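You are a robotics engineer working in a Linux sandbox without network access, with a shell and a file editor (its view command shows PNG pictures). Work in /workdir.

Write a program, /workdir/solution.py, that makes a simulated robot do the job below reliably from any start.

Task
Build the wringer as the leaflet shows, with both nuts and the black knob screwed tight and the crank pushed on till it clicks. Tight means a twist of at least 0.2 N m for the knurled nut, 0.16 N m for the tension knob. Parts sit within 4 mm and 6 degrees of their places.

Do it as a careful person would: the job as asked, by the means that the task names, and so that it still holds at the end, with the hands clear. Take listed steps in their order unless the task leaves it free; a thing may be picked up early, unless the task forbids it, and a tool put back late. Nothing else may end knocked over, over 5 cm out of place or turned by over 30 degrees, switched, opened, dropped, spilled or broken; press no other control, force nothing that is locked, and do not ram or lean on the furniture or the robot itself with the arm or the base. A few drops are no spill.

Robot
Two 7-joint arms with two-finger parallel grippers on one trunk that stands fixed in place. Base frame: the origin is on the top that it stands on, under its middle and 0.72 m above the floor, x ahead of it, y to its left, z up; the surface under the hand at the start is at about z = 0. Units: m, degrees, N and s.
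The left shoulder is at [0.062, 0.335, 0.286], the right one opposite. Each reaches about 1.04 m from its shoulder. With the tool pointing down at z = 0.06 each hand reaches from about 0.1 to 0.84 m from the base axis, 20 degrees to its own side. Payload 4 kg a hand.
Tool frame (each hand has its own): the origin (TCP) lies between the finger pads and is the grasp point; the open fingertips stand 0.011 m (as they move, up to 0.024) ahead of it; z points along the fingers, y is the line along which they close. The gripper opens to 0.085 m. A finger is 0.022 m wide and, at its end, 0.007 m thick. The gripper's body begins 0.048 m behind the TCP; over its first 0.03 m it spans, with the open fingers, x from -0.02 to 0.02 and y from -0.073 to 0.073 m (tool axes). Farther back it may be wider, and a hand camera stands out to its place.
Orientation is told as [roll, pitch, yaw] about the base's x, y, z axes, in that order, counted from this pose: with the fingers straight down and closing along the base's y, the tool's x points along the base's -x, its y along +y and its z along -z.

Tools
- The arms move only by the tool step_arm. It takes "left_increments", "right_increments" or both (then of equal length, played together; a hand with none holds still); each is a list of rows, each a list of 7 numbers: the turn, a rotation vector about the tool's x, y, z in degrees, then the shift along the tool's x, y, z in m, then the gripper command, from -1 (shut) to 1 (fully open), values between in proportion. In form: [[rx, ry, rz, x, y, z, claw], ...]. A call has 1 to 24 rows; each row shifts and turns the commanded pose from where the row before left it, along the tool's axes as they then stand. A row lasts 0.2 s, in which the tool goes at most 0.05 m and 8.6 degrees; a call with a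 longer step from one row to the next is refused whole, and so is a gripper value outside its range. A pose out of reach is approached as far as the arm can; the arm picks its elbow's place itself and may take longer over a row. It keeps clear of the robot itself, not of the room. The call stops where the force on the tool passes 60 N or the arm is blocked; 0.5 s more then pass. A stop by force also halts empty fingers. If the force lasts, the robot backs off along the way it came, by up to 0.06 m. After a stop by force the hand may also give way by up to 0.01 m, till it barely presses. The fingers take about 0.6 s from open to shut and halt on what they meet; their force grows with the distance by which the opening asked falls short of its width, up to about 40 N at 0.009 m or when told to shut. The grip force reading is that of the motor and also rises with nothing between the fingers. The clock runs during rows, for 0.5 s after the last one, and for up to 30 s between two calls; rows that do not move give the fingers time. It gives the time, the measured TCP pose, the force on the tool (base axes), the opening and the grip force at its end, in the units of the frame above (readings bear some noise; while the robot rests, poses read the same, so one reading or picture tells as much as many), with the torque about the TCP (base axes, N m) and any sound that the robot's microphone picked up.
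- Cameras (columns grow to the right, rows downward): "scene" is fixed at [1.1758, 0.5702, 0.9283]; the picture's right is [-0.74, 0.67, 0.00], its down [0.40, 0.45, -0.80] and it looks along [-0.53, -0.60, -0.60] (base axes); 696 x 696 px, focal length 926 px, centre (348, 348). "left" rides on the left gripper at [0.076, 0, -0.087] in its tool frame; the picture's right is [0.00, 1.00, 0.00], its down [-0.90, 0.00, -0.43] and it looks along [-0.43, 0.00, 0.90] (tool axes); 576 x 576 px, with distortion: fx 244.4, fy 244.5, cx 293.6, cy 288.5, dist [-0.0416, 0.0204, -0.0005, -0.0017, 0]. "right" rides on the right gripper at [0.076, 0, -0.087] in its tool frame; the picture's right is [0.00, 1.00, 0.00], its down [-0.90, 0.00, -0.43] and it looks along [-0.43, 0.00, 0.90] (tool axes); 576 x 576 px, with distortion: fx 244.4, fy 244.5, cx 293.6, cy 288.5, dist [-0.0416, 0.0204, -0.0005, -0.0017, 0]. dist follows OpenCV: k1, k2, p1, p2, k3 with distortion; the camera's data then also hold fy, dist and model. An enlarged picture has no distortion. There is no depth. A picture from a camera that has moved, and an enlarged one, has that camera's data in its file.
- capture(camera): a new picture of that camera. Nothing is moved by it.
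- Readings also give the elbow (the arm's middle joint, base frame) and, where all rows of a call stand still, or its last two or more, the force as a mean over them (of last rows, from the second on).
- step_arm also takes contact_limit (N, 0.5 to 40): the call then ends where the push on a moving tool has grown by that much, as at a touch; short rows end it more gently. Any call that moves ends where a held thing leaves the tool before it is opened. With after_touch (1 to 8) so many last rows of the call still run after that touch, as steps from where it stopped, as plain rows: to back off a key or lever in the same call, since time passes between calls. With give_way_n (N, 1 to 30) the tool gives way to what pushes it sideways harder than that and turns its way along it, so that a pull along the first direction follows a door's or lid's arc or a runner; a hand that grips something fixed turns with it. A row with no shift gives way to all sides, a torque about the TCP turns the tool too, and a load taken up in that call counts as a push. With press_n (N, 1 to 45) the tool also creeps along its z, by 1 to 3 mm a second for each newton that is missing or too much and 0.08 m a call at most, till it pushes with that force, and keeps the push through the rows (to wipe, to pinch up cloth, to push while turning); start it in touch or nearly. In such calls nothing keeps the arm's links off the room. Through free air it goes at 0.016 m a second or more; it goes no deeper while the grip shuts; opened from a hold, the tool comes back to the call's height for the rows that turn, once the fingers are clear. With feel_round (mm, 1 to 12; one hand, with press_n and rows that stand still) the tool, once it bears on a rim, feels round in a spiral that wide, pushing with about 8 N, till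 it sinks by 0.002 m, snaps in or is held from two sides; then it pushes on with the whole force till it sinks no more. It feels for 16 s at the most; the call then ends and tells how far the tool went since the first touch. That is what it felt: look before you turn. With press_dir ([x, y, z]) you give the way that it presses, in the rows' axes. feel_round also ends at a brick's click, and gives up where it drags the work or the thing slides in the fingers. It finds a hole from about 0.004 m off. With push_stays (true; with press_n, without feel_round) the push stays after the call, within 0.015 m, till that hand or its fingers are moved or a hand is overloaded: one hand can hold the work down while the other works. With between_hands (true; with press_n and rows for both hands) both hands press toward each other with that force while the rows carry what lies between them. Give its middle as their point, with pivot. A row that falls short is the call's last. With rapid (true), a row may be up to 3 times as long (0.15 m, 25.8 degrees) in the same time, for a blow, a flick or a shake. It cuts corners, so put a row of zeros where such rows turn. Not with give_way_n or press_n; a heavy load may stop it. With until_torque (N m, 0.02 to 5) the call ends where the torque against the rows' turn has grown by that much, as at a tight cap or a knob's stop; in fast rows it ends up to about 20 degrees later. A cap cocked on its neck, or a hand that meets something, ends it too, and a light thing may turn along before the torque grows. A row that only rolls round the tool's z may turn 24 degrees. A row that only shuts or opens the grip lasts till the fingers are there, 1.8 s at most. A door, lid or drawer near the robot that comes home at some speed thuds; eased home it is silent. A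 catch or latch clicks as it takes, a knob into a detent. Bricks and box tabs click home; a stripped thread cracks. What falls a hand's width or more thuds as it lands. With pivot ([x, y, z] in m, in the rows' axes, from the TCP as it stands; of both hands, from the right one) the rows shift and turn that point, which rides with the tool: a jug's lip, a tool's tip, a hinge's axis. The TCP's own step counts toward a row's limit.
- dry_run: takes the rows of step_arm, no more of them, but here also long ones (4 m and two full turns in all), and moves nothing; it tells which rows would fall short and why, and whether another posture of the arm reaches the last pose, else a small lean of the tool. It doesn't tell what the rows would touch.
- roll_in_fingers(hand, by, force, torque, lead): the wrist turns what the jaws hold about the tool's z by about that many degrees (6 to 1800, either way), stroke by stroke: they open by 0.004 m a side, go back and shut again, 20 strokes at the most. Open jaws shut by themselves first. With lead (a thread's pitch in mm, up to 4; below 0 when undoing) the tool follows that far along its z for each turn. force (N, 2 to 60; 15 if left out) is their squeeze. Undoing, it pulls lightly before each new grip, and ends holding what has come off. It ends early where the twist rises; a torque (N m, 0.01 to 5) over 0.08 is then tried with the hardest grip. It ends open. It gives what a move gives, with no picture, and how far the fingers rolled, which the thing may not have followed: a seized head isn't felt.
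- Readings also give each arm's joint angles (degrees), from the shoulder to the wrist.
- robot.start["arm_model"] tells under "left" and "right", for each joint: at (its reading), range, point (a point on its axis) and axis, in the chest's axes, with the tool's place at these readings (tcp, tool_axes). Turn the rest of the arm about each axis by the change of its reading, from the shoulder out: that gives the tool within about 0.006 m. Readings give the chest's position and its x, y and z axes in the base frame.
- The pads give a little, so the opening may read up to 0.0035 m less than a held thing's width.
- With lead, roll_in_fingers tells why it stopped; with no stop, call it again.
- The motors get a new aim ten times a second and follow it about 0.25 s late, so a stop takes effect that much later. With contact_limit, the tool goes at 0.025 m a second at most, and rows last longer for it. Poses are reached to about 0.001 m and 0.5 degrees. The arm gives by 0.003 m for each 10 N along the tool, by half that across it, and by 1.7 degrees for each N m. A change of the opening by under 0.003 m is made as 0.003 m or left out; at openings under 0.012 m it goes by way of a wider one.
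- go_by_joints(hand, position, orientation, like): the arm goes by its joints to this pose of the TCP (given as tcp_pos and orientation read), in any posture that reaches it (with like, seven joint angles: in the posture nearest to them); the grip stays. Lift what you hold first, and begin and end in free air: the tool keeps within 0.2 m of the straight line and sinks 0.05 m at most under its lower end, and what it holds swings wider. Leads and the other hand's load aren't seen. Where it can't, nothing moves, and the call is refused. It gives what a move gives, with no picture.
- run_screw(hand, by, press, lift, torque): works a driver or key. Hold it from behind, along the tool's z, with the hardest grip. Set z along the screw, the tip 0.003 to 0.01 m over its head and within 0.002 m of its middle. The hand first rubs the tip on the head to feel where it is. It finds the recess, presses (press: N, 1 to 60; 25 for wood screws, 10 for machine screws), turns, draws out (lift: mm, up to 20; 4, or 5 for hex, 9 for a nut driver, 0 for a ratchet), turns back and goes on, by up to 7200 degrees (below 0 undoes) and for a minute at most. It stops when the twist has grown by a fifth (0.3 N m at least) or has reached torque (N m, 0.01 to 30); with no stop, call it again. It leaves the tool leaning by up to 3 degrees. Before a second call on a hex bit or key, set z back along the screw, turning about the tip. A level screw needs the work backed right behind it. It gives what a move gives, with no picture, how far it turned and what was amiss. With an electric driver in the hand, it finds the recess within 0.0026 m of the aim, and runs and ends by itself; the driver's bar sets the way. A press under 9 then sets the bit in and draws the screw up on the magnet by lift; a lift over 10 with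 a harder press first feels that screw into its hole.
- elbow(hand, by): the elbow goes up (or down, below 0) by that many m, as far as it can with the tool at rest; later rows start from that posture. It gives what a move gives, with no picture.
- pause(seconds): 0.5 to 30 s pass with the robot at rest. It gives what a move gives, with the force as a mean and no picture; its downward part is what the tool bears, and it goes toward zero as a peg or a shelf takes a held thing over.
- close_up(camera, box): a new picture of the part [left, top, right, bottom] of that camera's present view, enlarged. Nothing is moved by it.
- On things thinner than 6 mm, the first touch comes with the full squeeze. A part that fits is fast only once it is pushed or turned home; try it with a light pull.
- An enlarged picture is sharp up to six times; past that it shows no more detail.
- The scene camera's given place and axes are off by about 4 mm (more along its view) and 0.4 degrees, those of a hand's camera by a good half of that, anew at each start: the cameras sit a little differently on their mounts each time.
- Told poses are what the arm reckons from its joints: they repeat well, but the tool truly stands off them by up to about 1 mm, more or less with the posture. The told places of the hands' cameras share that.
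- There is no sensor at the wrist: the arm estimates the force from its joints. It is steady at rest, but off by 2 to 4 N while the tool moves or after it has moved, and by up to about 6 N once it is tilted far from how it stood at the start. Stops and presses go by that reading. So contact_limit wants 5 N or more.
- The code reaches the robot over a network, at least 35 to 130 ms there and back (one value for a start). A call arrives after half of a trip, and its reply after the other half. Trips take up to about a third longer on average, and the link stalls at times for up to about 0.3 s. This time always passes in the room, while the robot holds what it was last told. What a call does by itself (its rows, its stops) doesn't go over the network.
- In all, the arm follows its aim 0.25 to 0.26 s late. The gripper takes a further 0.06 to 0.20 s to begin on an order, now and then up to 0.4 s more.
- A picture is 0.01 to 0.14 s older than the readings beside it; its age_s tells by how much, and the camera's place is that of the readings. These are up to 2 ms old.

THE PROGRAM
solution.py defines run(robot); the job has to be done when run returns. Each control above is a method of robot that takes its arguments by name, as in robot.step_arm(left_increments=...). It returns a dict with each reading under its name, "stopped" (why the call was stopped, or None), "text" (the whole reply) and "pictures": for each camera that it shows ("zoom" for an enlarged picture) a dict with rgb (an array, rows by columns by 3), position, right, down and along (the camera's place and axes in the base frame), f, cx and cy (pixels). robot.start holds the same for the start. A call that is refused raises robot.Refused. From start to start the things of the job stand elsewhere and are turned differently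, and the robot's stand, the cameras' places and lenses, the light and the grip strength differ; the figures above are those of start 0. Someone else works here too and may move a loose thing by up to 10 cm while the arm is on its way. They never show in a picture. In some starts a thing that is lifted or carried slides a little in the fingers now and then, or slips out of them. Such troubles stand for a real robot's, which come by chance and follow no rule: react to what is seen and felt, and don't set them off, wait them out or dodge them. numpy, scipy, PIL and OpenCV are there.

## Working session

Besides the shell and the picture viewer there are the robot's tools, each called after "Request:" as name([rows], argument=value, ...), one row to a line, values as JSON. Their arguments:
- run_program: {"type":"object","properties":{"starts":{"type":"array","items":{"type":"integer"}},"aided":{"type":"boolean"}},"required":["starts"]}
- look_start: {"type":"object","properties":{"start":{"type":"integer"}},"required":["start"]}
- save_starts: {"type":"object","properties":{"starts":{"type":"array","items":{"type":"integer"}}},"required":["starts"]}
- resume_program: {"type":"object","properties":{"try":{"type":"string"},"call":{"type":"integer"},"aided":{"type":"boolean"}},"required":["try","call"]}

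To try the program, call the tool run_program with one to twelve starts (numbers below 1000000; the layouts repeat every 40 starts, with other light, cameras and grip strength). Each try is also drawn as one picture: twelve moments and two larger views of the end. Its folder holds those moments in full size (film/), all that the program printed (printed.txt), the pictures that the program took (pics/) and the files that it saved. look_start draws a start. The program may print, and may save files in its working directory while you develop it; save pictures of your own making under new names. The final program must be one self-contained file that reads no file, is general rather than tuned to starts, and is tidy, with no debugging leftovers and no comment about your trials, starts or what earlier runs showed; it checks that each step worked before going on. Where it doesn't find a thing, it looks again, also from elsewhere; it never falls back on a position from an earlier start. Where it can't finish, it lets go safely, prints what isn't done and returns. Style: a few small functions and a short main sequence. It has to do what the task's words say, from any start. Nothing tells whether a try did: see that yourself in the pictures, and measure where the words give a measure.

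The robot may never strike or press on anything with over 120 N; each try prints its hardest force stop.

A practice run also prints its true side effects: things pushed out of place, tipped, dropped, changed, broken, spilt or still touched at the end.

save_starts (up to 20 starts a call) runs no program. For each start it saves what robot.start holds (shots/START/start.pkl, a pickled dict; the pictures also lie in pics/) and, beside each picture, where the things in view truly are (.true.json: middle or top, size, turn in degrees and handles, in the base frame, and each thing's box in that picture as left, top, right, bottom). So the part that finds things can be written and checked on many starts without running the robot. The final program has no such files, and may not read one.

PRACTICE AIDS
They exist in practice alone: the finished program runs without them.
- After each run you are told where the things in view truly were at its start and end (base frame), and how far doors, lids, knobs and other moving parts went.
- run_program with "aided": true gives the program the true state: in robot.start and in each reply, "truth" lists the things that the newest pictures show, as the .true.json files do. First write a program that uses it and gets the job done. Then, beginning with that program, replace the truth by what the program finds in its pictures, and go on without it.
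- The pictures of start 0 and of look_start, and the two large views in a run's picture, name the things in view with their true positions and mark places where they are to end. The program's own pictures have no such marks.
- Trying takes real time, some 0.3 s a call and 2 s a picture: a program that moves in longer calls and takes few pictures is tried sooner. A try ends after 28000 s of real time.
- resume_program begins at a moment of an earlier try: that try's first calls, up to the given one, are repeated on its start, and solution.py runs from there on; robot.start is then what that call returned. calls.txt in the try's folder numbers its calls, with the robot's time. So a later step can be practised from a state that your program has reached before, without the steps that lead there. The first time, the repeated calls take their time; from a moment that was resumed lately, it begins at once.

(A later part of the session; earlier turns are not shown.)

```bash
cd /workdir && cat src/50_arm.py src/55_bench.py
```

```text
# ---------------------------------------------------------------- moving a hand

ROW_SHIFT, ROW_TURN, MOST_ROWS = 45, 8, 24
HEADROOM, ALOFT = 30, 380
PARKED = {"left": shift(300, 520, ALOFT) @ turn(Z, 180) @ DOWN, "right": shift(480, -450, ALOFT + 20) @ turn(Z, 180) @ DOWN}


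class Mishap(Exception):
    """Something went otherwise than planned."""


def between(start, goal, pace=ROW_SHIFT):
    """Poses a row apart on the straight way to the goal."""
    step = untwist(inverse(start) @ goal)
    count = int(max(np.linalg.norm(step[:3]) / pace, np.linalg.norm(step[3:]) / ROW_TURN)) + 1
    return [start @ twist(step * (i + 1) / count) for i in range(count)]


def coordinates(tool, side, roll=0.0):
    """Position, lean and heading of a pose; on the way between two such the wrist doesn't wind past its stop."""
    lean, wrist = swing(-Z, tool[:3, 2]), wrist_from_shoulder(tool, side)
    ahead = (inverse(lean) @ tool)[:3, 0]
    bearing, expected = np.degrees(np.arctan2((ahead[1], wrist[1]), (ahead[0], wrist[0]))) - (0, roll)
    return np.r_[tool[:3, 3], untwist(lean)[3:], expected + wrapped(bearing - expected)]


def pose_at(place):
    return twist(place[:6]) @ turn(Z, place[6] + 180) @ DOWN


def arched(line, points, bodies):
    """The corners of the lowest arch over a line of coordinates on which the hand's points clear all bodies."""
    corners = [apply(at, shape.corners) for shape, at in bodies]
    low, high = np.array([c.min(0) for c in corners]) - HEADROOM, np.array([c.max(0) for c in corners]) + HEADROOM
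    lifts = []
    for place in line:
        moved = apply(pose_at(place), points)[:, None]
        over = ((moved > low) & (moved < high))[..., :2].all(2)
        lifts.append(max(0, (over * (high - moved)[..., 2]).max()))
    tops = [0]
    while tops[-1] < len(line) - 1:
        last = tops[-1]
        tops.append(max(range(len(line) - 1, last, -1), key=lambda i: (lifts[i] - lifts[last]) / (i - last)))
    return [line[i] + lifts[i] * np.eye(7)[2] for i in tops]


class Hand:
    def __init__(self, robot, name):
        self.robot, self.name, self.side = robot, name, 1 if name == "left" else -1
        self.reply, self.command, self.load = robot.start, FULLY_OPEN, None
        self.lost = self.clicked = False
        picture = robot.start["pictures"][name]
        self.f, self.centre = picture["f"], (picture["cx"], picture["cy"])
        self.mount, self.correction = inverse(self.pose) @ camera_pose(picture), np.eye(4)

    def reading(self, name):
        return np.array(self.reply[f"{self.name}_{name}"])

    @property
    def pose(self):
        axes = Rotation.from_euler("xyz", self.reading("orientation"), degrees=True).as_matrix()
        return pose(1000 * self.reading("tcp_pos"), axes) @ DOWN

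    @property
    def opening(self):
        return 1000 * self.reading("grip_width")

    def call(self, control, **arguments):
        """Use a control of the robot; tells why it was stopped, if it was."""
        try:
            self.reply = getattr(self.robot, control)(**arguments)
        except self.robot.Refused as refusal:
            raise Mishap(f"the robot refused ({refusal})") from refusal
        self.clicked |= "snap" in str(self.reply.get("heard"))
        self.lost = bool(self.load) and (self.opening < self.load.width / 2 or "left the tool" in (self.reply["stopped"] or ""))
        if self.lost:
            raise Mishap(f"the {self.load.kind.name} slipped out")
        return self.reply["stopped"]

    def follow(self, poses, **options):
        """Go through the poses, a row for each; False if the arm was stopped or fell short on the way."""
        steps = [untwist(inverse(a) @ b) for a, b in zip([self.pose, *poses], poses)]
        rows = [np.r_[step[3:], step[:3] / 1000, 2 * self.command / FULLY_OPEN - 1].tolist() for step in steps]
        return not any(self.call("step_arm", **{f"{self.name}_increments": rows[first:first + MOST_ROWS]}, **options)
                       or "out of reach" in self.reply["text"] for first in range(0, len(rows), MOST_ROWS))

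    def move(self, goal, pace=ROW_SHIFT, **options):
        return self.follow(between(self.pose, goal, pace), **options)

    def grip(self, opening):
        self.command = float(np.clip(opening, 0, FULLY_OPEN))
        self.follow([self.pose])

    def is_near(self, goal, distance, degrees):
        miss = untwist(inverse(self.pose) @ goal)
        return np.linalg.norm(miss[:3]) < distance and np.linalg.norm(miss[3:]) < degrees

    def swing_to(self, goal):
        """Go by the joints, into the posture with the elbow up."""
        orientation = Rotation.from_matrix((goal @ DOWN)[:3, :3]).as_euler("xyz", degrees=True)
        self.call("go_by_joints", hand=self.name, position=(goal[:3, 3] / 1000).tolist(), orientation=orientation.tolist(),
                  like=posture(goal, self.side).tolist())

    def route(self, goal, bodies):
        """Poses a row apart that lead up, over the bodies and down to the goal."""
        points = np.vstack([fingers(round(self.opening)).skin[::9], WRIST.corners]
                           + ([apply(self.load.at, self.load.kind.shape.skin[::5])] if self.load else []))
        start = coordinates(self.pose, self.side, self.side * self.reading("joint angles")[6])
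        end = coordinates(goal, self.side)
        arch = arched(np.linspace(start, end, 25), points, bodies)
        corners, poses = [start, arch[0], *arch, arch[-1], end, end], []
        for a, b in zip(corners, corners[1:]):
            count = int(max(np.linalg.norm((b - a)[:3]) / ROW_SHIFT, (np.linalg.norm((b - a)[3:6]) + abs(b - a)[6]) / ROW_TURN)) + 1
            poses += [pose_at(place) for place in np.linspace(a, b, count + 1)[1:]]
        return poses

    def is_wound(self):
        """Whether the wrist has flipped over, which leaves it little room to turn."""
        joints = self.reading("joint angles")
        return joints[5] < 0 or abs(joints[4]) > 145

    def park(self, bodies):
        """Go up and aside, and take the resting posture there."""
        for _ in range(3):
            if self.follow(self.route(PARKED[self.name], bodies)):
                break
        if self.pose[2, 3] > ALOFT - 80:
            self.swing_to(PARKED[self.name])

    def travel(self, goal, bodies):
        for attempt in range(3):
            if attempt == 2 or self.is_wound():
                self.park(bodies)
            if not self.follow(self.route(goal, bodies)) and self.reply["stopped"]:
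                raise Mishap(f"the {self.name} arm was stopped on its way")
            joints = posture(self.pose, self.side)
            if joints is not None and 1000 * self.reading("elbow")[2] < SHOULDER[2] + UPPER_ARM * np.cos(np.radians(joints[1])) - 40:
                self.call("elbow", hand=self.name, by=0.3)
            if self.is_near(goal, 12, 4) and (attempt or not self.is_wound()):
                return
        raise Mishap(f"the {self.name} arm fell short")

    def look(self, points):
        """An enlarged view of these points through the hand's camera."""
        seen = apply(inverse(self.pose @ self.mount @ self.correction), points)
        pixels = np.clip(self.f * seen[:, :2] / np.maximum(seen[:, 2:], 20) + self.centre, 0, TILE)
        span = int(np.clip(np.ptp(pixels, axis=0).max() + 8, TILE / 6, TILE))
        corner = np.clip((pixels.min(0) + pixels.max(0) - span) / 2, 0, TILE - span).astype(int)
        size = span if span < 260 else span // 2 + 4
        offsets = sorted({0, span - size})
        tiles = [self.robot.close_up(camera=self.name, box=np.r_[corner + (u, v), corner + (u, v) + size].tolist())["pictures"]["zoom"]
                 for v in offsets for u in offsets]
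        return View(tiles, self.mount, self.correction, round(self.opening))

    def viewpoint(self, target, height, aside):
        """A pose in reach from which the camera faces the target."""
        outward = unit((target - SHOULDER * (1, self.side, 1)) * (1, 1, 0))
        for back in sorted(range(-200, 600, 20), key=abs):
            eye = target * (1, 1, 0) + height * Z + aside * np.cross(Z, outward) - back * outward
            tool = shift(*eye) @ swing((-0.09, 0, -1), target - eye) @ turn(Z, 180) @ DOWN @ shift(*-self.mount[:3, 3])
            if posture(tool, self.side) is not None:
                return tool
        raise Mishap("there is no place to look from")

    def calibrate(self):
        """Find how the camera truly sits on the hand; False if its pads don't show well enough here."""
        view = self.look(apply(self.pose, PadEdges(self.opening).points))
        correction = camera_correction(view, self.opening)
        if correction is not None:
            self.correction = self.correction @ correction
        return correction is not None

# ---------------------------------------------------------------- what stands where

FURNITURE = (BOARD, STAND, CRADLE)
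KEEP_OUT = Shape([box((-400, -125), (-640, 60), (0, 330)), box((-400, 400), (-700, -610), (0, 900))], spacing=40)
FRAME_SPOTS = ((420, -305, 0), (420, -50, 0), (420, -560, 0), (420, 200, 0))
SURE, LIKELY = 0.6, 0.45


class Bench:
    """The kit board, the frame, the loose parts (base frame) and the fitted ones (the frame's own frame)."""

    def __init__(self):
        self.board = self.frame = None
        self.loose, self.fitted, self.last_seen = [], [], {}

    def parts(self, without=None):
        placed = [(part.kind, self.frame @ part.at) for part in self.fitted if part is not without]
        return [(KINDS["frame"], self.frame)] + placed + [(part.kind, part.at) for part in self.loose if part is not without]

    def bodies(self, without=None):
        if self.board is None:
            return [(BOARD, np.eye(4))]
        return [(shape, self.board) for shape in FURNITURE] + [(kind.shape, at) for kind, at in self.parts(without)]

    def missing(self):
        needed = {step.kind: len(step.seats) for step in LEAFLET}
        return [kind for kind in KINDS.values() for _ in range(needed.get(kind, 0) - sum(p.kind is kind for p in self.loose + self.fitted))]

    def forget(self, part):
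        self.loose.remove(part)
        self.last_seen[part.kind] = apply(part.at, part.kind.shape.middle)

    def search(self, kind, views, middle, reach, without=None):
        explained = [(other.shape, at) for other, at in self.parts(without) if other.colour == kind.colour]
        floors = (0, 9, 23.5) if kind in self.last_seen else (0, 9)
        return find(kind, views, middle, reach, self.board, self.bodies(without)[1:], explained, floors)


def two_views(hand, bench, spot, height, reach, asides=(-70, 70)):
    views = []
    for aside in sorted(asides, key=lambda a: np.linalg.norm((hand.viewpoint(spot, height, a) - hand.pose)[:3, 3])):
        hand.travel(hand.viewpoint(spot, height, aside), bench.bodies())
        views.append(hand.look(spot + box((-reach, reach), (-reach, reach), (0, 40))))
    return views


def find_frame(hand, bench):
    """Look over the bench till the frame is found; returns the views that show it."""
    calibrated = False
    for height, spot in itertools.product((480, 410), np.array(FRAME_SPOTS, float)):
        hand.swing_to(hand.viewpoint(spot, height, -70))
        calibrated = calibrated or hand.calibrate()
        views = two_views(hand, bench, spot, height, 330)
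        found = find(KINDS["frame"], views, spot, 260, None, [], [])
        if calibrated and found and found.share > LIKELY + 0.07:
            bench.frame = bench.board = level(found.at)
            return views
    raise Mishap("the frame is nowhere to be seen")


def note_parts(bench, kinds, views, spot, reach, least):
    for kind in kinds:
        found = bench.search(kind, views, spot, reach)
        if found and found.share > least:
            bench.loose.append(Part(kind, found.at))


def take_stock(hand, bench):
    """Find the frame, then each part, first at the end of the kit board where its kind is laid out."""
    views = {MIDDLE: find_frame(hand, bench)}
    for zone in (MIDDLE, RIGHT_END, LEFT_END):
        spot = apply(bench.board, zone)
        views[zone] = views.get(zone) or two_views(hand, bench, spot, 410, 200)
        note_parts(bench, [kind for kind in bench.missing() if kind.zone == zone], views[zone], spot, 260, LIKELY)
    for zone in views:
        note_parts(bench, [kind for kind in bench.missing() if kind.zone != zone], views[zone], apply(bench.board, zone), 260, SURE)


def look_for(hand, bench, kind):
    """Search for a part, first where it was last, then all over the bench from ever other places."""
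    zones = [apply(bench.board, zone) for zone in dict.fromkeys((kind.zone, MIDDLE, LEFT_END, RIGHT_END))]
    spots = [(zone, 410, 240) for zone in zones]
    spots += [(zone + (x, y, 0), 290, 170) for zone in zones for x in (90, -90) for y in (100, -100)]
    if kind in bench.last_seen:
        spots.insert(0, (bench.last_seen[kind] * (1, 1, 0), 410, 200))
    for spot, height, reach in spots:
        note_parts(bench, [k for k in bench.missing() if k is kind], two_views(hand, bench, spot, height, reach), spot, reach + 20, LIKELY)
        if kind not in bench.missing():
            return
    raise Mishap(f"no {kind.name} is to be seen")
```

```bash
cd /workdir && cat src/60_plan.py src/70_job.py
```

```text
# ---------------------------------------------------------------- choosing a grip

STAND_OFF, HOVER, RELEASE = 70, 22, 8
TOO_DEAR = 40.0


@dataclass
class Plan:
    """Grip the part, taken as its twin, with the fingers so wide, and bring it to the goal (in the frame's own frame)."""

    cost: float
    part: Part = None
    grip: Grip = None
    twin: np.ndarray = None
    opening: float = 0.0
    goal: np.ndarray = None
    seats: bool = False

    @property
    def tool(self):
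        return self.part.at @ self.twin @ self.grip.at


def gap(shape, at, other, other_at):
    """How near the edges of one shape come to another, up to 20 mm."""
    points = apply(inverse(other_at) @ at, shape.skin)
    points = points[((points > other.corners.min(0) - 20) & (points < other.corners.max(0) + 20)).all(1)]
    return min(other.distance(points).min(), 20) if len(points) else 20


def clearance(tool, opening, bodies):
    """How near the hand comes to the table or to any of the bodies."""
    least = 20
    for shape in (fingers(round(opening)), WRIST):
        middle = apply(tool, shape.middle)
        near = [(other, at) for other, at in bodies if other.distance(apply(inverse(at), middle[None]))[0] < shape.radius + 20]
        least = min(least, apply(tool, shape.corners)[:, 2].min(),
                    *(gap(shape, tool, other, at) for other, at in near), *(gap(other, at, shape, tool) for other, at in near))
    return least


def crowding(stations, bodies):
    """The cost of passing close to things at these (pose, opening) stations."""
    least = 20
    for tool, opening in stations:
        least = min(least, clearance(tool, opening, bodies))
        if least < -2:
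            return np.inf
    return (max(0, 4 - least) / 2) ** 2


def lean(tool):
    return np.degrees(np.arccos(np.clip(-tool[..., 2, 2], -1, 1)))


def strain(tools, side):
    """The cost for the arm of the first pose, provided that it reaches them all."""
    postures = [posture(tool, side) for tool in tools]
    if any(joints is None for joints in postures):
        return np.inf
    return (lean(tools[0]) / 20) ** 2 + (postures[0][6] / 130) ** 4 + 0.1 * abs(postures[0][6] / 130)


def cheapest(options, rest_of_cost, limit=TOO_DEAR):
    """The (cost, item) that costs least, from (least possible cost, item) options; the rest is worked out only as needed."""
    chosen = (np.inf, None)
    for least, item in sorted(options, key=lambda option: option[0]):
        if least >= min(chosen[0], limit):
            break
        cost = least + rest_of_cost(item)
        chosen = (cost, item) if cost < chosen[0] else chosen
    return chosen


def way_to_take(kind, at, grip, bodies, side, limit=TOO_DEAR):
    """The cost of closing a grip on a part that lies at a pose, and the twin and opening to do it with."""
    def cost_of(option):
        tool, opening = at @ option[0] @ grip.at, option[1]
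        return crowding([(tool, opening)] + [(tool @ shift(z=-back), opening) for back in (15, 40, STAND_OFF)], bodies + [(kind.shape, at)]) \
            + crowding([(tool, grip.width), (shift(z=30) @ tool, grip.width), (shift(z=90) @ tool, grip.width)], bodies)

    options = []
    for twin in kind.twins:
        tool = at @ twin @ grip.at
        if lean(tool) < 58:
            cost = strain([tool, tool @ shift(z=-STAND_OFF), shift(z=60) @ tool], side)
            options += [(cost + extra, (twin, min(grip.width + room, FULLY_OPEN))) for room, extra in ((17, 0), (9, 0.7))]
    return cheapest(options, cost_of, limit)


def way_to_leave(goals, grip, way, entry, most_lean, bodies, side, limit=TOO_DEAR):
    """The cost of bringing a gripped part in along its way to the best of the goals, and which of them that is."""
    def cost_of(index):
        tool = goals[index] @ grip.at
        coming = [(pose(-way * rise) @ tool, grip.width) for rise in np.arange(0, entry + HOVER, 20)]
        return crowding([(tool @ shift(z=-back), grip.width + RELEASE) for back in (0, 15, 40)] + coming, bodies)

    tools = [goal @ grip.at for goal in goals]
    return cheapest([(strain([tool, pose(-way * (entry + HOVER)) @ tool], side), index)
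                     for index, tool in enumerate(tools) if lean(tool) < most_lean], cost_of, limit)


def obstacles(bench, without):
    return bench.bodies(without) + [(KEEP_OUT, bench.board)]


def plan_between(part, at, grips, goals, leave, bodies, side, limit=TOO_DEAR):
    """The best plan to take a part from a pose to one of the goals; leave(grip) gives the cost of the end and its goal."""
    def rest_of_cost(grip):
        cost, index = leave(grip)
        taking, choice = way_to_take(part.kind, at, grip, bodies, side, limit - cost)
        plans[grip] = Plan(grip.cost + cost + taking, part, grip, *choice, goals[index]) if choice else None
        return cost + taking - least[grip] + grip.cost

    plans, starts, ends = {}, at @ np.array(part.kind.twins), np.array(goals)
    least = {grip: grip.cost + (lean(starts @ grip.at).min() / 20) ** 2 + (lean(ends @ grip.at).min() / 20) ** 2 for grip in grips}
    cost, grip = cheapest([(cost, grip) for grip, cost in least.items()], rest_of_cost, limit)
    return plans[grip] if grip else Plan(np.inf)


def free_spot(bench, part, side):
    """A spot on the kit board with room round it, in easy reach."""
    spots = apply(bench.board, [(x, y, 9) for x in range(-30, 210, 15) for y in range(-385, 390, 15)])
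    taken = np.vstack([apply(at, shape.skin[::3])[:, :2] for shape, at in bench.bodies(part)[1:]])
    room = cKDTree(taken).query(spots[:, :2])[0]
    from_frame = np.linalg.norm(spots - bench.frame[:3, 3], axis=1)
    span = np.linalg.norm((spots - SHOULDER * (1, side, 1))[:, :2], axis=1)
    merit = np.minimum(room, part.kind.shape.radius + 45) + np.minimum(from_frame, 270) / 2 - np.abs(span - 520) / 12
    return spots[np.where(room > min(part.kind.shape.radius + 12, room.max() - 1), merit, -np.inf).argmax()]


def lying_at(spot, kind, up):
    """The poses, all round, in which a part lies at a spot with one of its directions upward."""
    rests = [turn(Z, yaw) @ swing(up, Z) for yaw in range(0, 360, 30)]
    return [pose(spot - apply(rest, kind.shape.middle) * (1, 1, 0) + Z * laid(kind, rest, 0)[1]) @ rest for rest in rests]


def plan_step(bench, step, seat, part, side):
    """The best plan to bring a part to its seat or, if that is awkward, to lay it down where it no longer is."""
    bodies = obstacles(bench, part)
    goals = [bench.frame @ seat @ leeway for leeway in step.leeway]
    seating = lru_cache(None)(lambda grip: way_to_leave(goals, grip, bench.frame[:3, :3] @ step.way, step.entry, step.lean, bodies, side))
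    plan = plan_between(part, part.at, step.grips, goals, seating, bodies, side)
    plan.seats = True
    if plan.cost > 17:
        spot = free_spot(bench, part, side)
        for up in part.kind.ups:
            onward = [(plan_between(part, at, step.grips, goals, seating, bodies, side, 16).cost, at) for at in lying_at(spot, part.kind, up)]
            least = min(cost for cost, _ in onward)
            rests = [at for cost, at in onward if cost <= least + 2]
            relay = plan_between(part, part.at, step.grips, rests, lambda grip: way_to_leave(rests, grip, -Z, 0, 58, bodies, side), bodies, side)
            relay.cost = relay.cost / 2 + min(least, 25) + 14
            plan = min(plan, relay, key=lambda p: p.cost)
    if plan.cost < np.inf:
        plan.goal = inverse(bench.frame) @ plan.goal
    return plan

# ---------------------------------------------------------------- taking a part and bringing it to its place

IN_HAND = (1.5, 1, 3, 1, 5, 1)
TOUCH = 8
TRIES = 12


def around(shape, at, margin):
    return apply(at, box(*zip(shape.corners.min(0) - margin, shape.corners.max(0) + margin)))


def inspect(hand, bench, plan):
    """Look closely at a loose part, from beside and from behind the planned grip, and note how it lies."""
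    part, behind, bodies = plan.part, plan.tool @ shift(z=-STAND_OFF), obstacles(bench, None)
    beside = max((behind @ shift(x, y, -35) for x, y in ((0, 60), (0, -60), (50, 0), (-50, 0))),
                 key=lambda tool: (posture(tool, hand.side) is not None, clearance(tool, plan.opening, bodies)))
    views, shape, others = [], part.kind.shape, bench.bodies(part)[1:]
    for tool in (beside, behind):
        hand.travel(tool, bench.bodies())
        views.append(hand.look(around(shape, part.at, 14)))
    found = settled(part.kind, shaken(shape, fit(shape, part.at, views, others), views, others), views, others)
    if found.share < SURE:
        anew = bench.search(part.kind, views, apply(part.at, shape.middle), 60 + shape.radius, part)
        found = best([found, anew] if anew else [found])
    if found.share < LIKELY:
        bench.forget(part)
        raise Mishap(f"the {part.kind.name} is no longer where it was")
    part.at = found.at


def close_on(hand, tool, width):
    """Come down the tool's axis, feeling for anything in the way, and shut the fingers on a thing so wide."""
    reached = hand.move(tool @ shift(z=-12), 10, contact_limit=TOUCH)
    reached = reached and hand.follow([tool @ shift(z=-back) for back in (9, 6, 3, 0)], contact_limit=TOUCH)
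    if reached or hand.is_near(tool, 3, 3):
        hand.grip(0)
        if abs(hand.opening - width) < 5.5:
            return
        hand.grip(max(width, hand.opening) + 15)
    hand.move(hand.pose @ shift(z=-40), 20)
    raise Mishap("the fingers did not close on the part")


def take(hand, bench, plan):
    behind = plan.tool @ shift(z=-STAND_OFF)
    hand.command = plan.opening
    if hand.is_near(behind, 15, 12):
        hand.move(behind)
    else:
        hand.travel(behind, bench.bodies())
    close_on(hand, plan.tool, plan.grip.width)
    bench.loose.remove(plan.part)
    held = inverse(hand.pose) @ plan.part.at @ plan.twin
    hand.load = Part(plan.part.kind, shift(y=(inverse(plan.grip.at) - held)[1, 3]) @ held, plan.grip.width)
    hand.move(shift(z=25) @ hand.pose, 9)


def track_frame(bench, views, others):
    found = fit(FRAME, level(bench.frame), views, others, (2, 2, 0.8, 0.05, 0.05, 0.5))
    if found.share < LIKELY:
        found = shaken(FRAME, found, views, others, (9, 9, 0.8, 0.05, 0.05, 3), np.eye(3))
    if found.share > LIKELY:
        bench.frame = found.at


def tip_offset(bench, step, goal, view, others):
    """How far across the way in the tip that a part goes onto stands from its seat."""
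    name, tip = step.onto
    host = min((part for part in bench.fitted if part.kind.name == name), key=lambda part: np.linalg.norm((part.at - goal)[:3, 3]))
    spread = (0.6, 1, 0.3, 2, 2, 1) if name == "block" else (0.6, 1.2, 0.3, 0.1, 0.1, 0.3)
    found = fit(host.kind.shape, bench.frame @ host.at, [view], others + bench.bodies(host)[3:], spread)
    if found.share > LIKELY:
        host.at = inverse(bench.frame) @ found.at
    offset = apply(host.at, tip) - goal[:3, 3]
    return np.clip(offset - step.way * (offset @ step.way), -2.5, 2.5)


def sight(hand, bench, step, goal):
    """Look at the held part and the frame in one picture; returns the tool's pose with the part at its goal."""
    load, shape = hand.load, hand.load.kind.shape
    mouth = bench.frame @ pose(-step.way * step.entry) @ goal
    view = hand.look(np.vstack([around(shape, hand.pose @ load.at, 10), around(shape, mouth, 30), around(shape, bench.frame @ goal, 0)]))
    axes = view.tool[:3, :3]
    held = shaken(shape, fit(shape, view.tool @ load.at, [view], [], IN_HAND, axes), [view], [], (8, 1, 8, 1, 12, 1), axes)
    if held.share > LIKELY:
        load.at = inverse(view.tool) @ held.at
    others = [(shape, view.tool @ load.at)]
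    track_frame(bench, [view], others + bench.bodies()[4:])
    if step.onto:
        goal = pose(tip_offset(bench, step, goal, view, others)) @ goal
    return bench.frame @ goal @ inverse(load.at)


def slide_in(hand, seated, way, entry):
    """Bring the held part along its way till it touches; returns how far short of its seat that leaves it."""
    def short():
        return (seated - hand.pose)[:3, 3] @ way

    def push(limit):
        hand.follow([pose(-way * rise) @ seated for rise in np.arange(short() - 2, -5, -3)], contact_limit=limit)

    if hand.move(pose(-way * (entry + 6)) @ seated, 8, contact_limit=TOUCH):
        push(TOUCH)
    if entry and 3 < short() < entry + 5:
        hand.follow([hand.pose] * 4, press_n=12, feel_round=3, press_dir=(way @ hand.pose[:3, :3]).tolist())
        if 3 < short():
            push(TOUCH + 4)
    return short()


def deliver(hand, bench, step, goal):
    """Carry the held part to a goal (the frame's own frame) and let it go there; returns where that was."""
    way = bench.frame[:3, :3] @ step.way
    back = pose(-way * (step.entry + HOVER))
    hand.travel(back @ bench.frame @ goal @ inverse(hand.load.at), bench.bodies())
    for allowed in (3, 4, 5, 6):
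        seated = sight(hand, bench, step, goal)
        if not hand.is_near(back @ seated, 7, 5):
            hand.move(back @ seated, 10, contact_limit=TOUCH)
            seated = sight(hand, bench, step, goal)
        if slide_in(hand, seated, way, step.entry) < (min(step.entry * 0.6, allowed) if step.entry else 3 * allowed):
            break
        hand.move(back @ seated, 10)
    else:
        raise Mishap(f"the {step.kind.name} would not go in")
    load, hand.load = hand.load, None
    at = hand.pose @ load.at
    hand.grip(load.width + RELEASE)
    hand.move(hand.pose @ shift(z=-40), 10, contact_limit=15)
    hand.move(shift(z=max(25, step.entry)) @ hand.pose)
    return at


def set_down(hand, bench, goal):
    kind = hand.load.kind
    bench.loose.append(Part(kind, deliver(hand, bench, Step(kind, [goal], 0, []), goal)))


def put_aside(hand, bench):
    """Lay the held part down on a free spot."""
    load, grip = hand.load, Grip(inverse(hand.load.at), hand.load.width, 0)
    spot = free_spot(bench, load, hand.side)
    for ups in (load.kind.ups, [(hand.pose @ load.at)[2, :3]]):
        rests = [at for up in ups for at in lying_at(spot, load.kind, up)]
        _, index = way_to_leave(rests, grip, -Z, 0, 58, obstacles(bench, None), hand.side)
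        if index is not None:
            return set_down(hand, bench, inverse(bench.frame) @ rests[index])
    raise Mishap(f"there is no room to lay the {load.kind.name} down")


def seen_near(hand, bench, kind, seats, slack, without=None):
    """Look for a part at any of these seats, from more places if in doubt; returns its fit and how far off it lies."""
    def judge(views):
        others, results = bench.bodies(without)[3:], []
        for seat in bench.frame @ np.array(seats):
            found = fit(shape, seat, views, others, (2, 2, 2, 3, 3, 3))
            found = shaken(shape, found, views, others) if len(views) > 1 else found
            moved = apply(found.at, shape.corners) - apply(seat, shape.corners)
            results.append((found, max(np.abs(moved[:, 2]).max(), np.linalg.norm(moved.mean(0)))))
        return max(results, key=lambda result: result[0].merit)

    shape, spot = kind.shape, apply(bench.frame @ seats[0], kind.shape.middle)
    found, off = judge([hand.look(around(shape, bench.frame @ seats[0], 25))])
    if found.share < SURE or off > slack:
        views = two_views(hand, bench, spot, 430, shape.radius + 40, (-90, 90))
        track_frame(bench, views, bench.bodies()[4:])
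        found, off = judge(views)
    return found, off


def is_seated(hand, bench, step, seat, left_at):
    """Whether a part that left the fingers at this pose now sits in its seat; if not, it is noted as loose or missing."""
    bench.last_seen[step.kind] = apply(left_at, step.kind.shape.middle)
    from_seat = inverse(bench.frame @ seat) @ left_at
    if np.linalg.norm(from_seat[:2, 3]) > 30:
        return False
    seat = seat @ heading(from_seat) if step.pitch else seat
    found, off = seen_near(hand, bench, step.kind, [seat], step.slack)
    if found.share > LIKELY and off < step.slack:
        bench.fitted.append(Part(step.kind, seat))
        return True
    if found.share > SURE:
        bench.loose.append(Part(step.kind, found.at))
    raise Mishap(f"the {step.kind.name} is not in its seat")


def choose(hand, bench, step, seat, parts):
    plan = min((plan_step(bench, step, seat, part, hand.side) for part in parts), key=lambda plan: plan.cost)
    if plan.cost == np.inf:
        bench.forget(parts[0])
        raise Mishap(f"there is no way to grip the {step.kind.name}")
    return plan


def bring(hand, bench, step, seat):
    """Take a part of the step's kind to its seat, or to a better place to start from; True if it is seated."""
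    if step.kind in bench.missing():
        hand.command = FULLY_OPEN
        look_for(hand, bench, step.kind)
    plan = choose(hand, bench, step, seat, [part for part in bench.loose if part.kind is step.kind])
    hand.command = min(plan.opening + 15, FULLY_OPEN)
    inspect(hand, bench, plan)
    plan = choose(hand, bench, step, seat, [plan.part])
    take(hand, bench, plan)
    if plan.seats:
        return is_seated(hand, bench, step, seat, deliver(hand, bench, step, plan.goal))
    set_down(hand, bench, plan.goal)
    return False


def fit_part(hand, bench, step, seat):
    for _ in range(TRIES):
        try:
            if hand.lost:
                left_at, hand.load, hand.lost = hand.pose @ hand.load.at, None, False
                if is_seated(hand, bench, step, seat, left_at):
                    return
            if hand.load:
                put_aside(hand, bench)
            if bring(hand, bench, step, seat):
                return
        except Mishap as mishap:
            print(f"Trying again: {mishap}.")
    raise Mishap(f"the {step.kind.name} could not be fitted")


# ---------------------------------------------------------------- tightening, and the crank's click

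THREAD_TURNS, TIGHT = 6, 0.32


def grip_fitted(hand, bench, part, grips, twins):
    """Shut the fingers on a fitted part with the easiest of the grips."""
    at, bodies = bench.frame @ part.at, obstacles(bench, part)
    options = [(*way_to_take(replace(part.kind, twins=twins), at, grip, bodies, hand.side), grip) for grip in grips]
    _, choice, grip = min(options, key=lambda option: option[0] + option[2].cost)
    if choice is None:
        raise Mishap(f"the {part.kind.name} is out of reach")
    tool, hand.command = at @ choice[0] @ grip.at, choice[1]
    hand.travel(tool @ shift(z=-45), bench.bodies())
    close_on(hand, tool, grip.width)
    return grip


def wind(hand, bench, step, part):
    """Turn a threaded part till the twist has twice in a row risen to tight; False if it doesn't."""
    grip = grip_fitted(hand, bench, part, [grip for grip in step.grips if lean(grip.at) < 1], part.kind.twins)
    tight = 0
    for _ in range(7):
        stopped = hand.call("roll_in_fingers", hand=hand.name, by=1800, lead=step.pitch, torque=TIGHT)
        tight = tight + 1 if "torque asked for" in (stopped or "") else 0
        if tight == 2:
            break
    hand.grip(grip.width + 15)
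    hand.move(shift(z=50) @ hand.pose)
    return tight == 2


def screw_down(hand, bench, step):
    """Turn the part that was fitted last till it is tight and seen to be home."""
    part = bench.fitted[-1]
    homes = [shift(z=-THREAD_TURNS * step.pitch) @ part.at @ turn(Z, spin) for spin in range(0, 60, 12)]
    for _ in range(3):
        try:
            tight = wind(hand, bench, step, part)
        except Mishap as mishap:
            print(f"Trying again: {mishap}.")
            tight = False
        found, off = seen_near(hand, bench, part.kind, homes, 3, part)
        if found.share > LIKELY:
            seen = inverse(bench.frame) @ found.at
            part.at = shift(*part.at[:2, 3], seen[2, 3]) @ heading(seen)
        if tight and off < 3:
            return
    raise Mishap(f"the {part.kind.name} did not come tight")


def poke(hand, bench, part, point, way):
    """The easiest pose in which the shut fingertips touch a point of a part, to push it along a way."""
    options, bodies = [], obstacles(bench, part)
    for tilt, aside, roll in itertools.product(range(25, 76, 10), (0, -20, 20), range(0, 360, 90)):
        axes = turn(Z, aside) @ turn(np.cross(-Z, way), tilt) @ turn(Z, roll) @ DOWN
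        pads = apply(axes, np.vstack(fingers(0).pieces[:2]))
        tool = pose(point - pads[pads @ way > (pads @ way).max() - 1.5].mean(0)) @ axes
        if np.isfinite(strain([tool, pose(-30 * way) @ tool, shift(z=200) @ tool], hand.side)):
            options.append((abs(tilt - 55) / 15 + abs(aside) / 15 + (posture(tool, hand.side)[6] / 130) ** 4, tool))
    _, tool = cheapest(options, lambda tool: crowding([(tool, 0), (pose(-30 * way) @ tool, 0)], bodies))
    if tool is None:
        raise Mishap(f"the {part.kind.name} is out of reach")
    return tool


def push_crank(left, right, bench):
    """Hold the wringer by its bridge with one hand and push the crank with the other, harder and harder till it clicks."""
    crank, bridge = bench.fitted[-1], next(part for part in bench.fitted if part.kind.name == "bridge")
    way = -bench.frame[:3, 1]
    tool = poke(left, bench, crank, apply(bench.frame @ crank.at, (0, 25.8, 0)), way)
    grip_fitted(right, bench, bridge, pinches((0, -65, 7), X, 60, 7, NEAR_UPRIGHT), [np.eye(4)])
    try:
        left.command = 0
        left.travel(pose(-30 * way) @ tool, bench.bodies())
        left.move(pose(5 * way) @ tool, 5, contact_limit=TOUCH)
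        for force in (15, 25, 35, 45):
            if not left.clicked:
                left.follow([left.pose] * 8, press_n=force, press_dir=(way @ left.pose[:3, :3]).tolist())
        if not left.clicked:
            left.move(pose(16 * way) @ tool, 1)
        left.move(pose(-30 * way) @ tool, 10)
    finally:
        right.grip(FULLY_OPEN)
        right.move(right.pose @ shift(z=-60), 15)


def click_crank(left, right, bench):
    for _ in range(3):
        if left.clicked or right.clicked:
            return
        try:
            push_crank(left, right, bench)
        except Mishap as mishap:
            print(f"Trying again: {mishap}.")
    if not left.clicked:
        raise Mishap("the crank did not click")


# ---------------------------------------------------------------- the job

def make_room(left, right):
    for hand in (left, right):
        hand.move(shift(z=max(0, ALOFT - hand.pose[2, 3])) @ hand.pose)
    left.swing_to(PARKED["left"])


def assemble(left, right, bench, todo):
    while todo:
        step, seat = todo[0]
        right.clicked = False
        fit_part(right, bench, step, seat)
        if step.pitch:
            screw_down(right, bench, step)
        if step.kind.name == "crank":
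            click_crank(left, right, bench)
        todo.pop(0)


def withdraw(hand, bench):
    """Lay down whatever is still held, and take the hand out of the way."""
    with suppress(Mishap):
        if hand.load and not hand.lost:
            put_aside(hand, bench)
    with suppress(Mishap):
        hand.load = None
        hand.park(bench.bodies())


def run(robot):
    left, right, bench = Hand(robot, "left"), Hand(robot, "right"), Bench()
    todo = [(step, seat) for step in LEAFLET for seat in step.seats]
    try:
        make_room(left, right)
        take_stock(right, bench)
        assemble(left, right, bench, todo)
    except Mishap as mishap:
        print(f"Stopped: {mishap}. Not done: {', '.join(step.kind.name for step, _ in todo)}.")
    for hand in (left, right):
        withdraw(hand, bench)
```

```bash
cd /workdir && cat dev/trace.py dev/full_main.py dev/build.sh dev/lib.py dev/t_plan.py dev/sub.py; ls runs | tail -30; nproc
```

```text
# ================================================================ DEV TRACE (not part of the final program)
import pickle,time,os,sys
cv2.setNumThreads(1)
np.set_printoptions(precision=1,suppress=True,linewidth=200)
class T: calls=0;looks=0;bench=None;hands=None;truth={};t0=time.time();tag=''
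def P(*a):
    with open('log.txt','a') as f:print(*a,file=f)
def brief(t):return f"{t[:3,3]} {Rotation.from_matrix(t[:3,:3]).as_euler('xyz',degrees=True)}"
def state(b):return dict(board=b.board,frame=b.frame,last_seen={k.name:v for k,v in b.last_seen.items()},loose=[(p.kind.name,p.at) for p in b.loose],fitted=[(p.kind.name,p.at) for p in b.fitted])
class Spy:
    def __init__(s,robot):s.r=robot;s.start=robot.start;s.Refused=robot.Refused;s.tiles=[]
    def __getattr__(s,name):
        def f(**k):
            r=getattr(s.r,name)(**k);T.calls+=1
            if 'truth' in r:
                tr=r['truth'];T.truth=tr['things'] if isinstance(tr,dict) else tr
            if name=='close_up':
                s.tiles.append({a:b for a,b in r['pictures']['zoom'].items() if a!='rgb'}|{'call':T.calls});return r
            h=k.get('hand') or ('left' if 'left_increments' in k else 'right')
            o={a:(len(b) if a.endswith('increments') else b) for a,b in k.items() if a not in('hand','position','orientation','like','press_dir')}
            extra=[l for l in r['text'].split('\n') if not l.startswith(('left_','right_','chest','time','left joints','right joints','truth','stopped','heard')) and l.strip()]
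            P(f"   [{T.calls}] {r['time']:.1f} {name[:5]} {h[0]} {list(o.values()) if len(o)==1 else o} p{np.array(r[h+'_tcp_pos'])*1000} o{r[h+'_orientation']} F{r[h+'_force']} w{r[h+'_grip_width']*1000:.1f} j{np.array(r[h+'_joint angles']).round().astype(int)}",('STOP '+r['stopped'][:90]) if r['stopped'] else '',('HEARD '+str(r['heard'])) if r.get('heard') else '',' | '.join(extra)[:260])
            return r
        return f
_look=Hand.look
def look(self,points):
    self.robot.tiles=[];v=_look(self,points);T.looks+=1
    rec=dict(n=T.looks,tag=T.tag,tiles=self.robot.tiles,mount=self.mount,correction=self.correction,opening=round(self.opening),truth=T.truth,state=state(T.bench),load=self.load and (self.load.kind.name,self.load.at))
    with open('looks.pkl','ab') as f:pickle.dump(rec,f)
    P(f'   look #{T.looks} {T.tag} f={v.f:.0f} calls {rec["tiles"][0]["call"]}..');return v
Hand.look=look
def traced(name,show=lambda r,*a:''):
    g=globals()[name]
    def f(*a,**k):
        old=T.tag;T.tag=name;t=time.process_time()
        try:r=g(*a,**k)
        except Mishap as m:P(f'  {name} MISHAP: {m}');raise
        finally:T.tag=old
        P(f'  {name} ({time.process_time()-t:.1f}s)',show(r,*a));return r
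    globals()[name]=f
NAMES={'fork':'bearing fork','block':'pressure block','buffer':'rubber buffer','bar':'pressure bar','bridge':'bridge plate','nut':'knurled nut','knob':'tension knob'}
def versus(kind,at,truth=None):
    c=apply(at,kind.shape.middle);tr=[x for x in (truth or T.truth) if x['name']==NAMES.get(kind.name,kind.name)]
    if not tr:return ''
    x=min(tr,key=lambda x:np.linalg.norm(np.array(x['centre'])*1000-c))
    return f"err{c-np.array(x['centre'])*1000} tilt {angle(at[:3,2],Z):.1f}/{x['tilt']}"
def showfit(kind,f):return f'{kind.name} none' if not f else f'{kind.name} {f.share:.2f}/{f.amount:.0f} {brief(f.at)} {versus(kind,f.at)}'
traced('find',lambda r,k,*a:showfit(k,r))
_bench=Bench.__init__
def bench_init(self):_bench(self);T.bench=self
Bench.__init__=bench_init
def rel(t):return brief(inverse(T.bench.frame)@t)
traced('choose',lambda p,h,b,st,*a:f"{st.kind.name} cost {p.cost:.1f} seats {p.seats} w {p.grip.width} open {p.opening} lean {lean(p.tool):.0f}/{lean(b.frame@p.goal@p.grip.at):.0f} part {brief(p.part.at)} goal {brief(p.goal)}")
_fit=fit
def fit(*a,**k):
    T.fit=r=_fit(*a,**k);return r
_shaken=shaken
def shaken(shape,f,*a,**k):
    r=_shaken(shape,f,*a,**k)
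    if T.tag in('inspect','sight','seen_near'):P(f'    shaken {f.share:.2f}->{r.share:.2f}/{r.amount:.0f}')
    return r
traced('inspect',lambda r,h,b,p:f"{brief(p.part.at)} {versus(p.part.kind,p.part.at)}")
traced('take',lambda r,h,b,p:f"held-vs-plan {brief(h.load.at@p.grip.at)}")
_sight=sight
def sight(h,b,*a):
    T.held0,T.frame0=h.load.at,b.frame;return _sight(h,b,*a)
traced('track_frame',lambda r,b,*a:f"{T.fit.share:.2f}/{T.fit.amount:.0f} {brief(b.frame)}")
traced('tip_offset',lambda r,*a:f"{T.fit.share:.2f}/{T.fit.amount:.0f} {r}")
traced('sight',lambda r,h,b,*a:f"held change (tool axes) {apply(h.load.at,h.load.kind.shape.middle)-apply(T.held0,h.load.kind.shape.middle)} {untwist(h.load.at@inverse(T.held0))[3:]} seated {brief(r)} {versus(h.load.kind,h.pose@h.load.at)}")
traced('slide_in',lambda r,h,seated,*a:f"SHORT {r:.1f} off {(h.pose-seated)[:3,3]}")
traced('seen_near',lambda r,h,b,k,seats,*a:f"{k.name} {r[0].share:.2f}/{r[0].amount:.0f} OFF {r[1]:.1f} vs seat {brief(inverse(b.frame@seats[0])@r[0].at)} {versus(k,r[0].at)}")
for n in('put_aside','look_for','screw_down','push_crank','is_seated','deliver','take_stock'):traced(n)
_fit_part=fit_part
def fit_part(hand,bench,step,seat):
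    n=len(bench.fitted);P(f'== STEP {n} {step.kind.name} call {T.calls} wall {time.time()-T.t0:.0f} cpu {time.process_time():.0f}')
    pickle.dump(dict(bench=state(bench),calls=T.calls,hands={k:{a:b for a,b in vars(h).items() if a not in('robot','reply')} for k,h in T.hands.items()}),open(f'state{n}.pkl','wb'))
    _fit_part(hand,bench,step,seat)
_hand=Hand.__init__
def hand_init(self,robot,name):
    T.hands=T.hands or {};T.hands[name]=self
    if RESUME:vars(self).update(SAVED['hands'][name]);self.robot,self.reply=robot,robot.start
    else:_hand(self,robot,name)
Hand.__init__=hand_init
RESUME=None
_run=run
def run(robot):
    global SAVED,make_room,take_stock,assemble
    if RESUME:
        SAVED=pickle.load(open(f'/workdir/runs/{RESUME[0]}/state{RESUME[1]}.pkl','rb'));T.calls=SAVED['calls'];_assemble=assemble
        def make_room(*a):pass
        def take_stock(h,b):
            s=SAVED['bench'];b.board,b.frame=s['board'],s['frame'];b.loose=[Part(KINDS[n],a) for n,a in s['loose']];b.fitted=[Part(KINDS[n],a) for n,a in s['fitted']]
        def assemble(l,r,b,todo):
            del todo[:RESUME[1]];del todo[RESUME[2]:];_assemble(l,r,b,todo)
    _run(Spy(robot));P(f'END wall {time.time()-T.t0:.0f} cpu {time.process_time():.0f}')
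#!/bin/bash
# build.sh [dev files...] : src + dev layers -> solution.py
cd /workdir; cat src/*.py "$@" > solution.py; python3 -c "import ast;ast.parse(open('solution.py').read())" && wc -l solution.py
import glob,pickle,os,time,sys,re
for f in sorted(glob.glob('/workdir/src/*.py')):exec(compile(open(f).read(),f,'exec'))
np.set_printoptions(precision=1,suppress=True,linewidth=200)
cv2.setNumThreads(1)
_d=open('/workdir/dev/data.py').read();exec(_d[_d.index('def draw'):])
_d=open('/workdir/dev/trace.py').read();exec(_d[_d.index('NAMES='):_d.index("traced('find'")]);exec(_d[_d.index('def brief'):_d.index('def state')])
class T:truth=[]
def bench_of(s):
    b=Bench();b.board,b.frame=s['board'],s['frame'];b.last_seen={KINDS[k]:v for k,v in s.get('last_seen',{}).items()}
    b.loose=[Part(KINDS[n],a) for n,a in s['loose']];b.fitted=[Part(KINDS[n],a) for n,a in s['fitted']];return b
def looks(run):
    out={};d=f'/workdir/runs/{run}';files=sorted(glob.glob(d+'/pics/*_zoom.png'),key=lambda p:int(os.path.basename(p).split('_')[0]));i=0
    with open(d+'/looks.pkl','rb') as f:
        while True:
            try:r=pickle.load(f)
            except EOFError:break
            r['files']=files[i:i+len(r['tiles'])];i+=len(r['tiles']);out[r['n']]=r
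    return out
def view_of(r):
    return View([t|{'rgb':cv2.imread(f)[...,::-1].copy()} for t,f in zip(r['tiles'],r['files'])],r['mount'],r['correction'],r['opening'])
exec(open('/workdir/dev/lib.py').read())
def one(d):
    b=bench_of(pickle.load(open(d+'/bench.pkl','rb')));out=d.split('_')[-1]+':';t0=time.time()
    for step in LEAFLET:
        for seat in step.seats:
            for n in range(3):
                t=time.time();p=min((plan_step(b,step,seat,q,-1) for q in b.loose if q.kind is step.kind),key=lambda p:p.cost);t=time.time()-t
                if p.cost==np.inf:out+=f' **{step.kind.name} NONE';q=[q for q in b.loose if q.kind is step.kind][0];b.loose.remove(q);b.fitted.append(Part(step.kind,seat));break
                out+=f" {'' if p.seats else 'RELAY-'}{step.kind.name[:5]} {p.cost:.1f}({lean(p.tool):.0f}/{lean(b.frame@p.goal@p.grip.at):.0f})"+(f'[{t:.0f}s]' if t>2 else '')
                if p.seats:b.loose.remove(p.part);b.fitted.append(Part(step.kind,seat));break
                p.part.at=b.frame@p.goal
    print(out,f'{time.time()-t0:.0f}s',flush=True)
import multiprocessing as mp
mp.Pool(2).map(one,sorted(sum((glob.glob(f'/workdir/runs/{a}') for a in sys.argv[1:]),[])),1)
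def sub(p,pairs):
    p='/workdir/'+p;s=open(p).read()
    for a,b in pairs:
        assert s.count(a)==1,(p,a,s.count(a))
        s=s.replace(a,b)
    open(p,'w').write(s)
015_start29
015_start3
015_start30
015_start34
015_start35
015_start4
016_start0
016_start1
016_start2
016_start3
016_start4
016_start5
016_start6
016_start7
016_start8
016_start9
017_start2
017_start7
017_start9
018_start2
019_start0
019_start12
019_start19
019_start25
019_start29
019_start3
019_start30
019_start34
019_start36
019_start5
2
```

```bash
cd /workdir; ls runs/019_start19 | head -40
```

```text
calls.txt
film
film.png
log.txt
looks.pkl
pics
printed.txt
solution.py
state0.pkl
state1.pkl
state2.pkl
state3.pkl
state4.pkl
state5.pkl
state6.pkl
```

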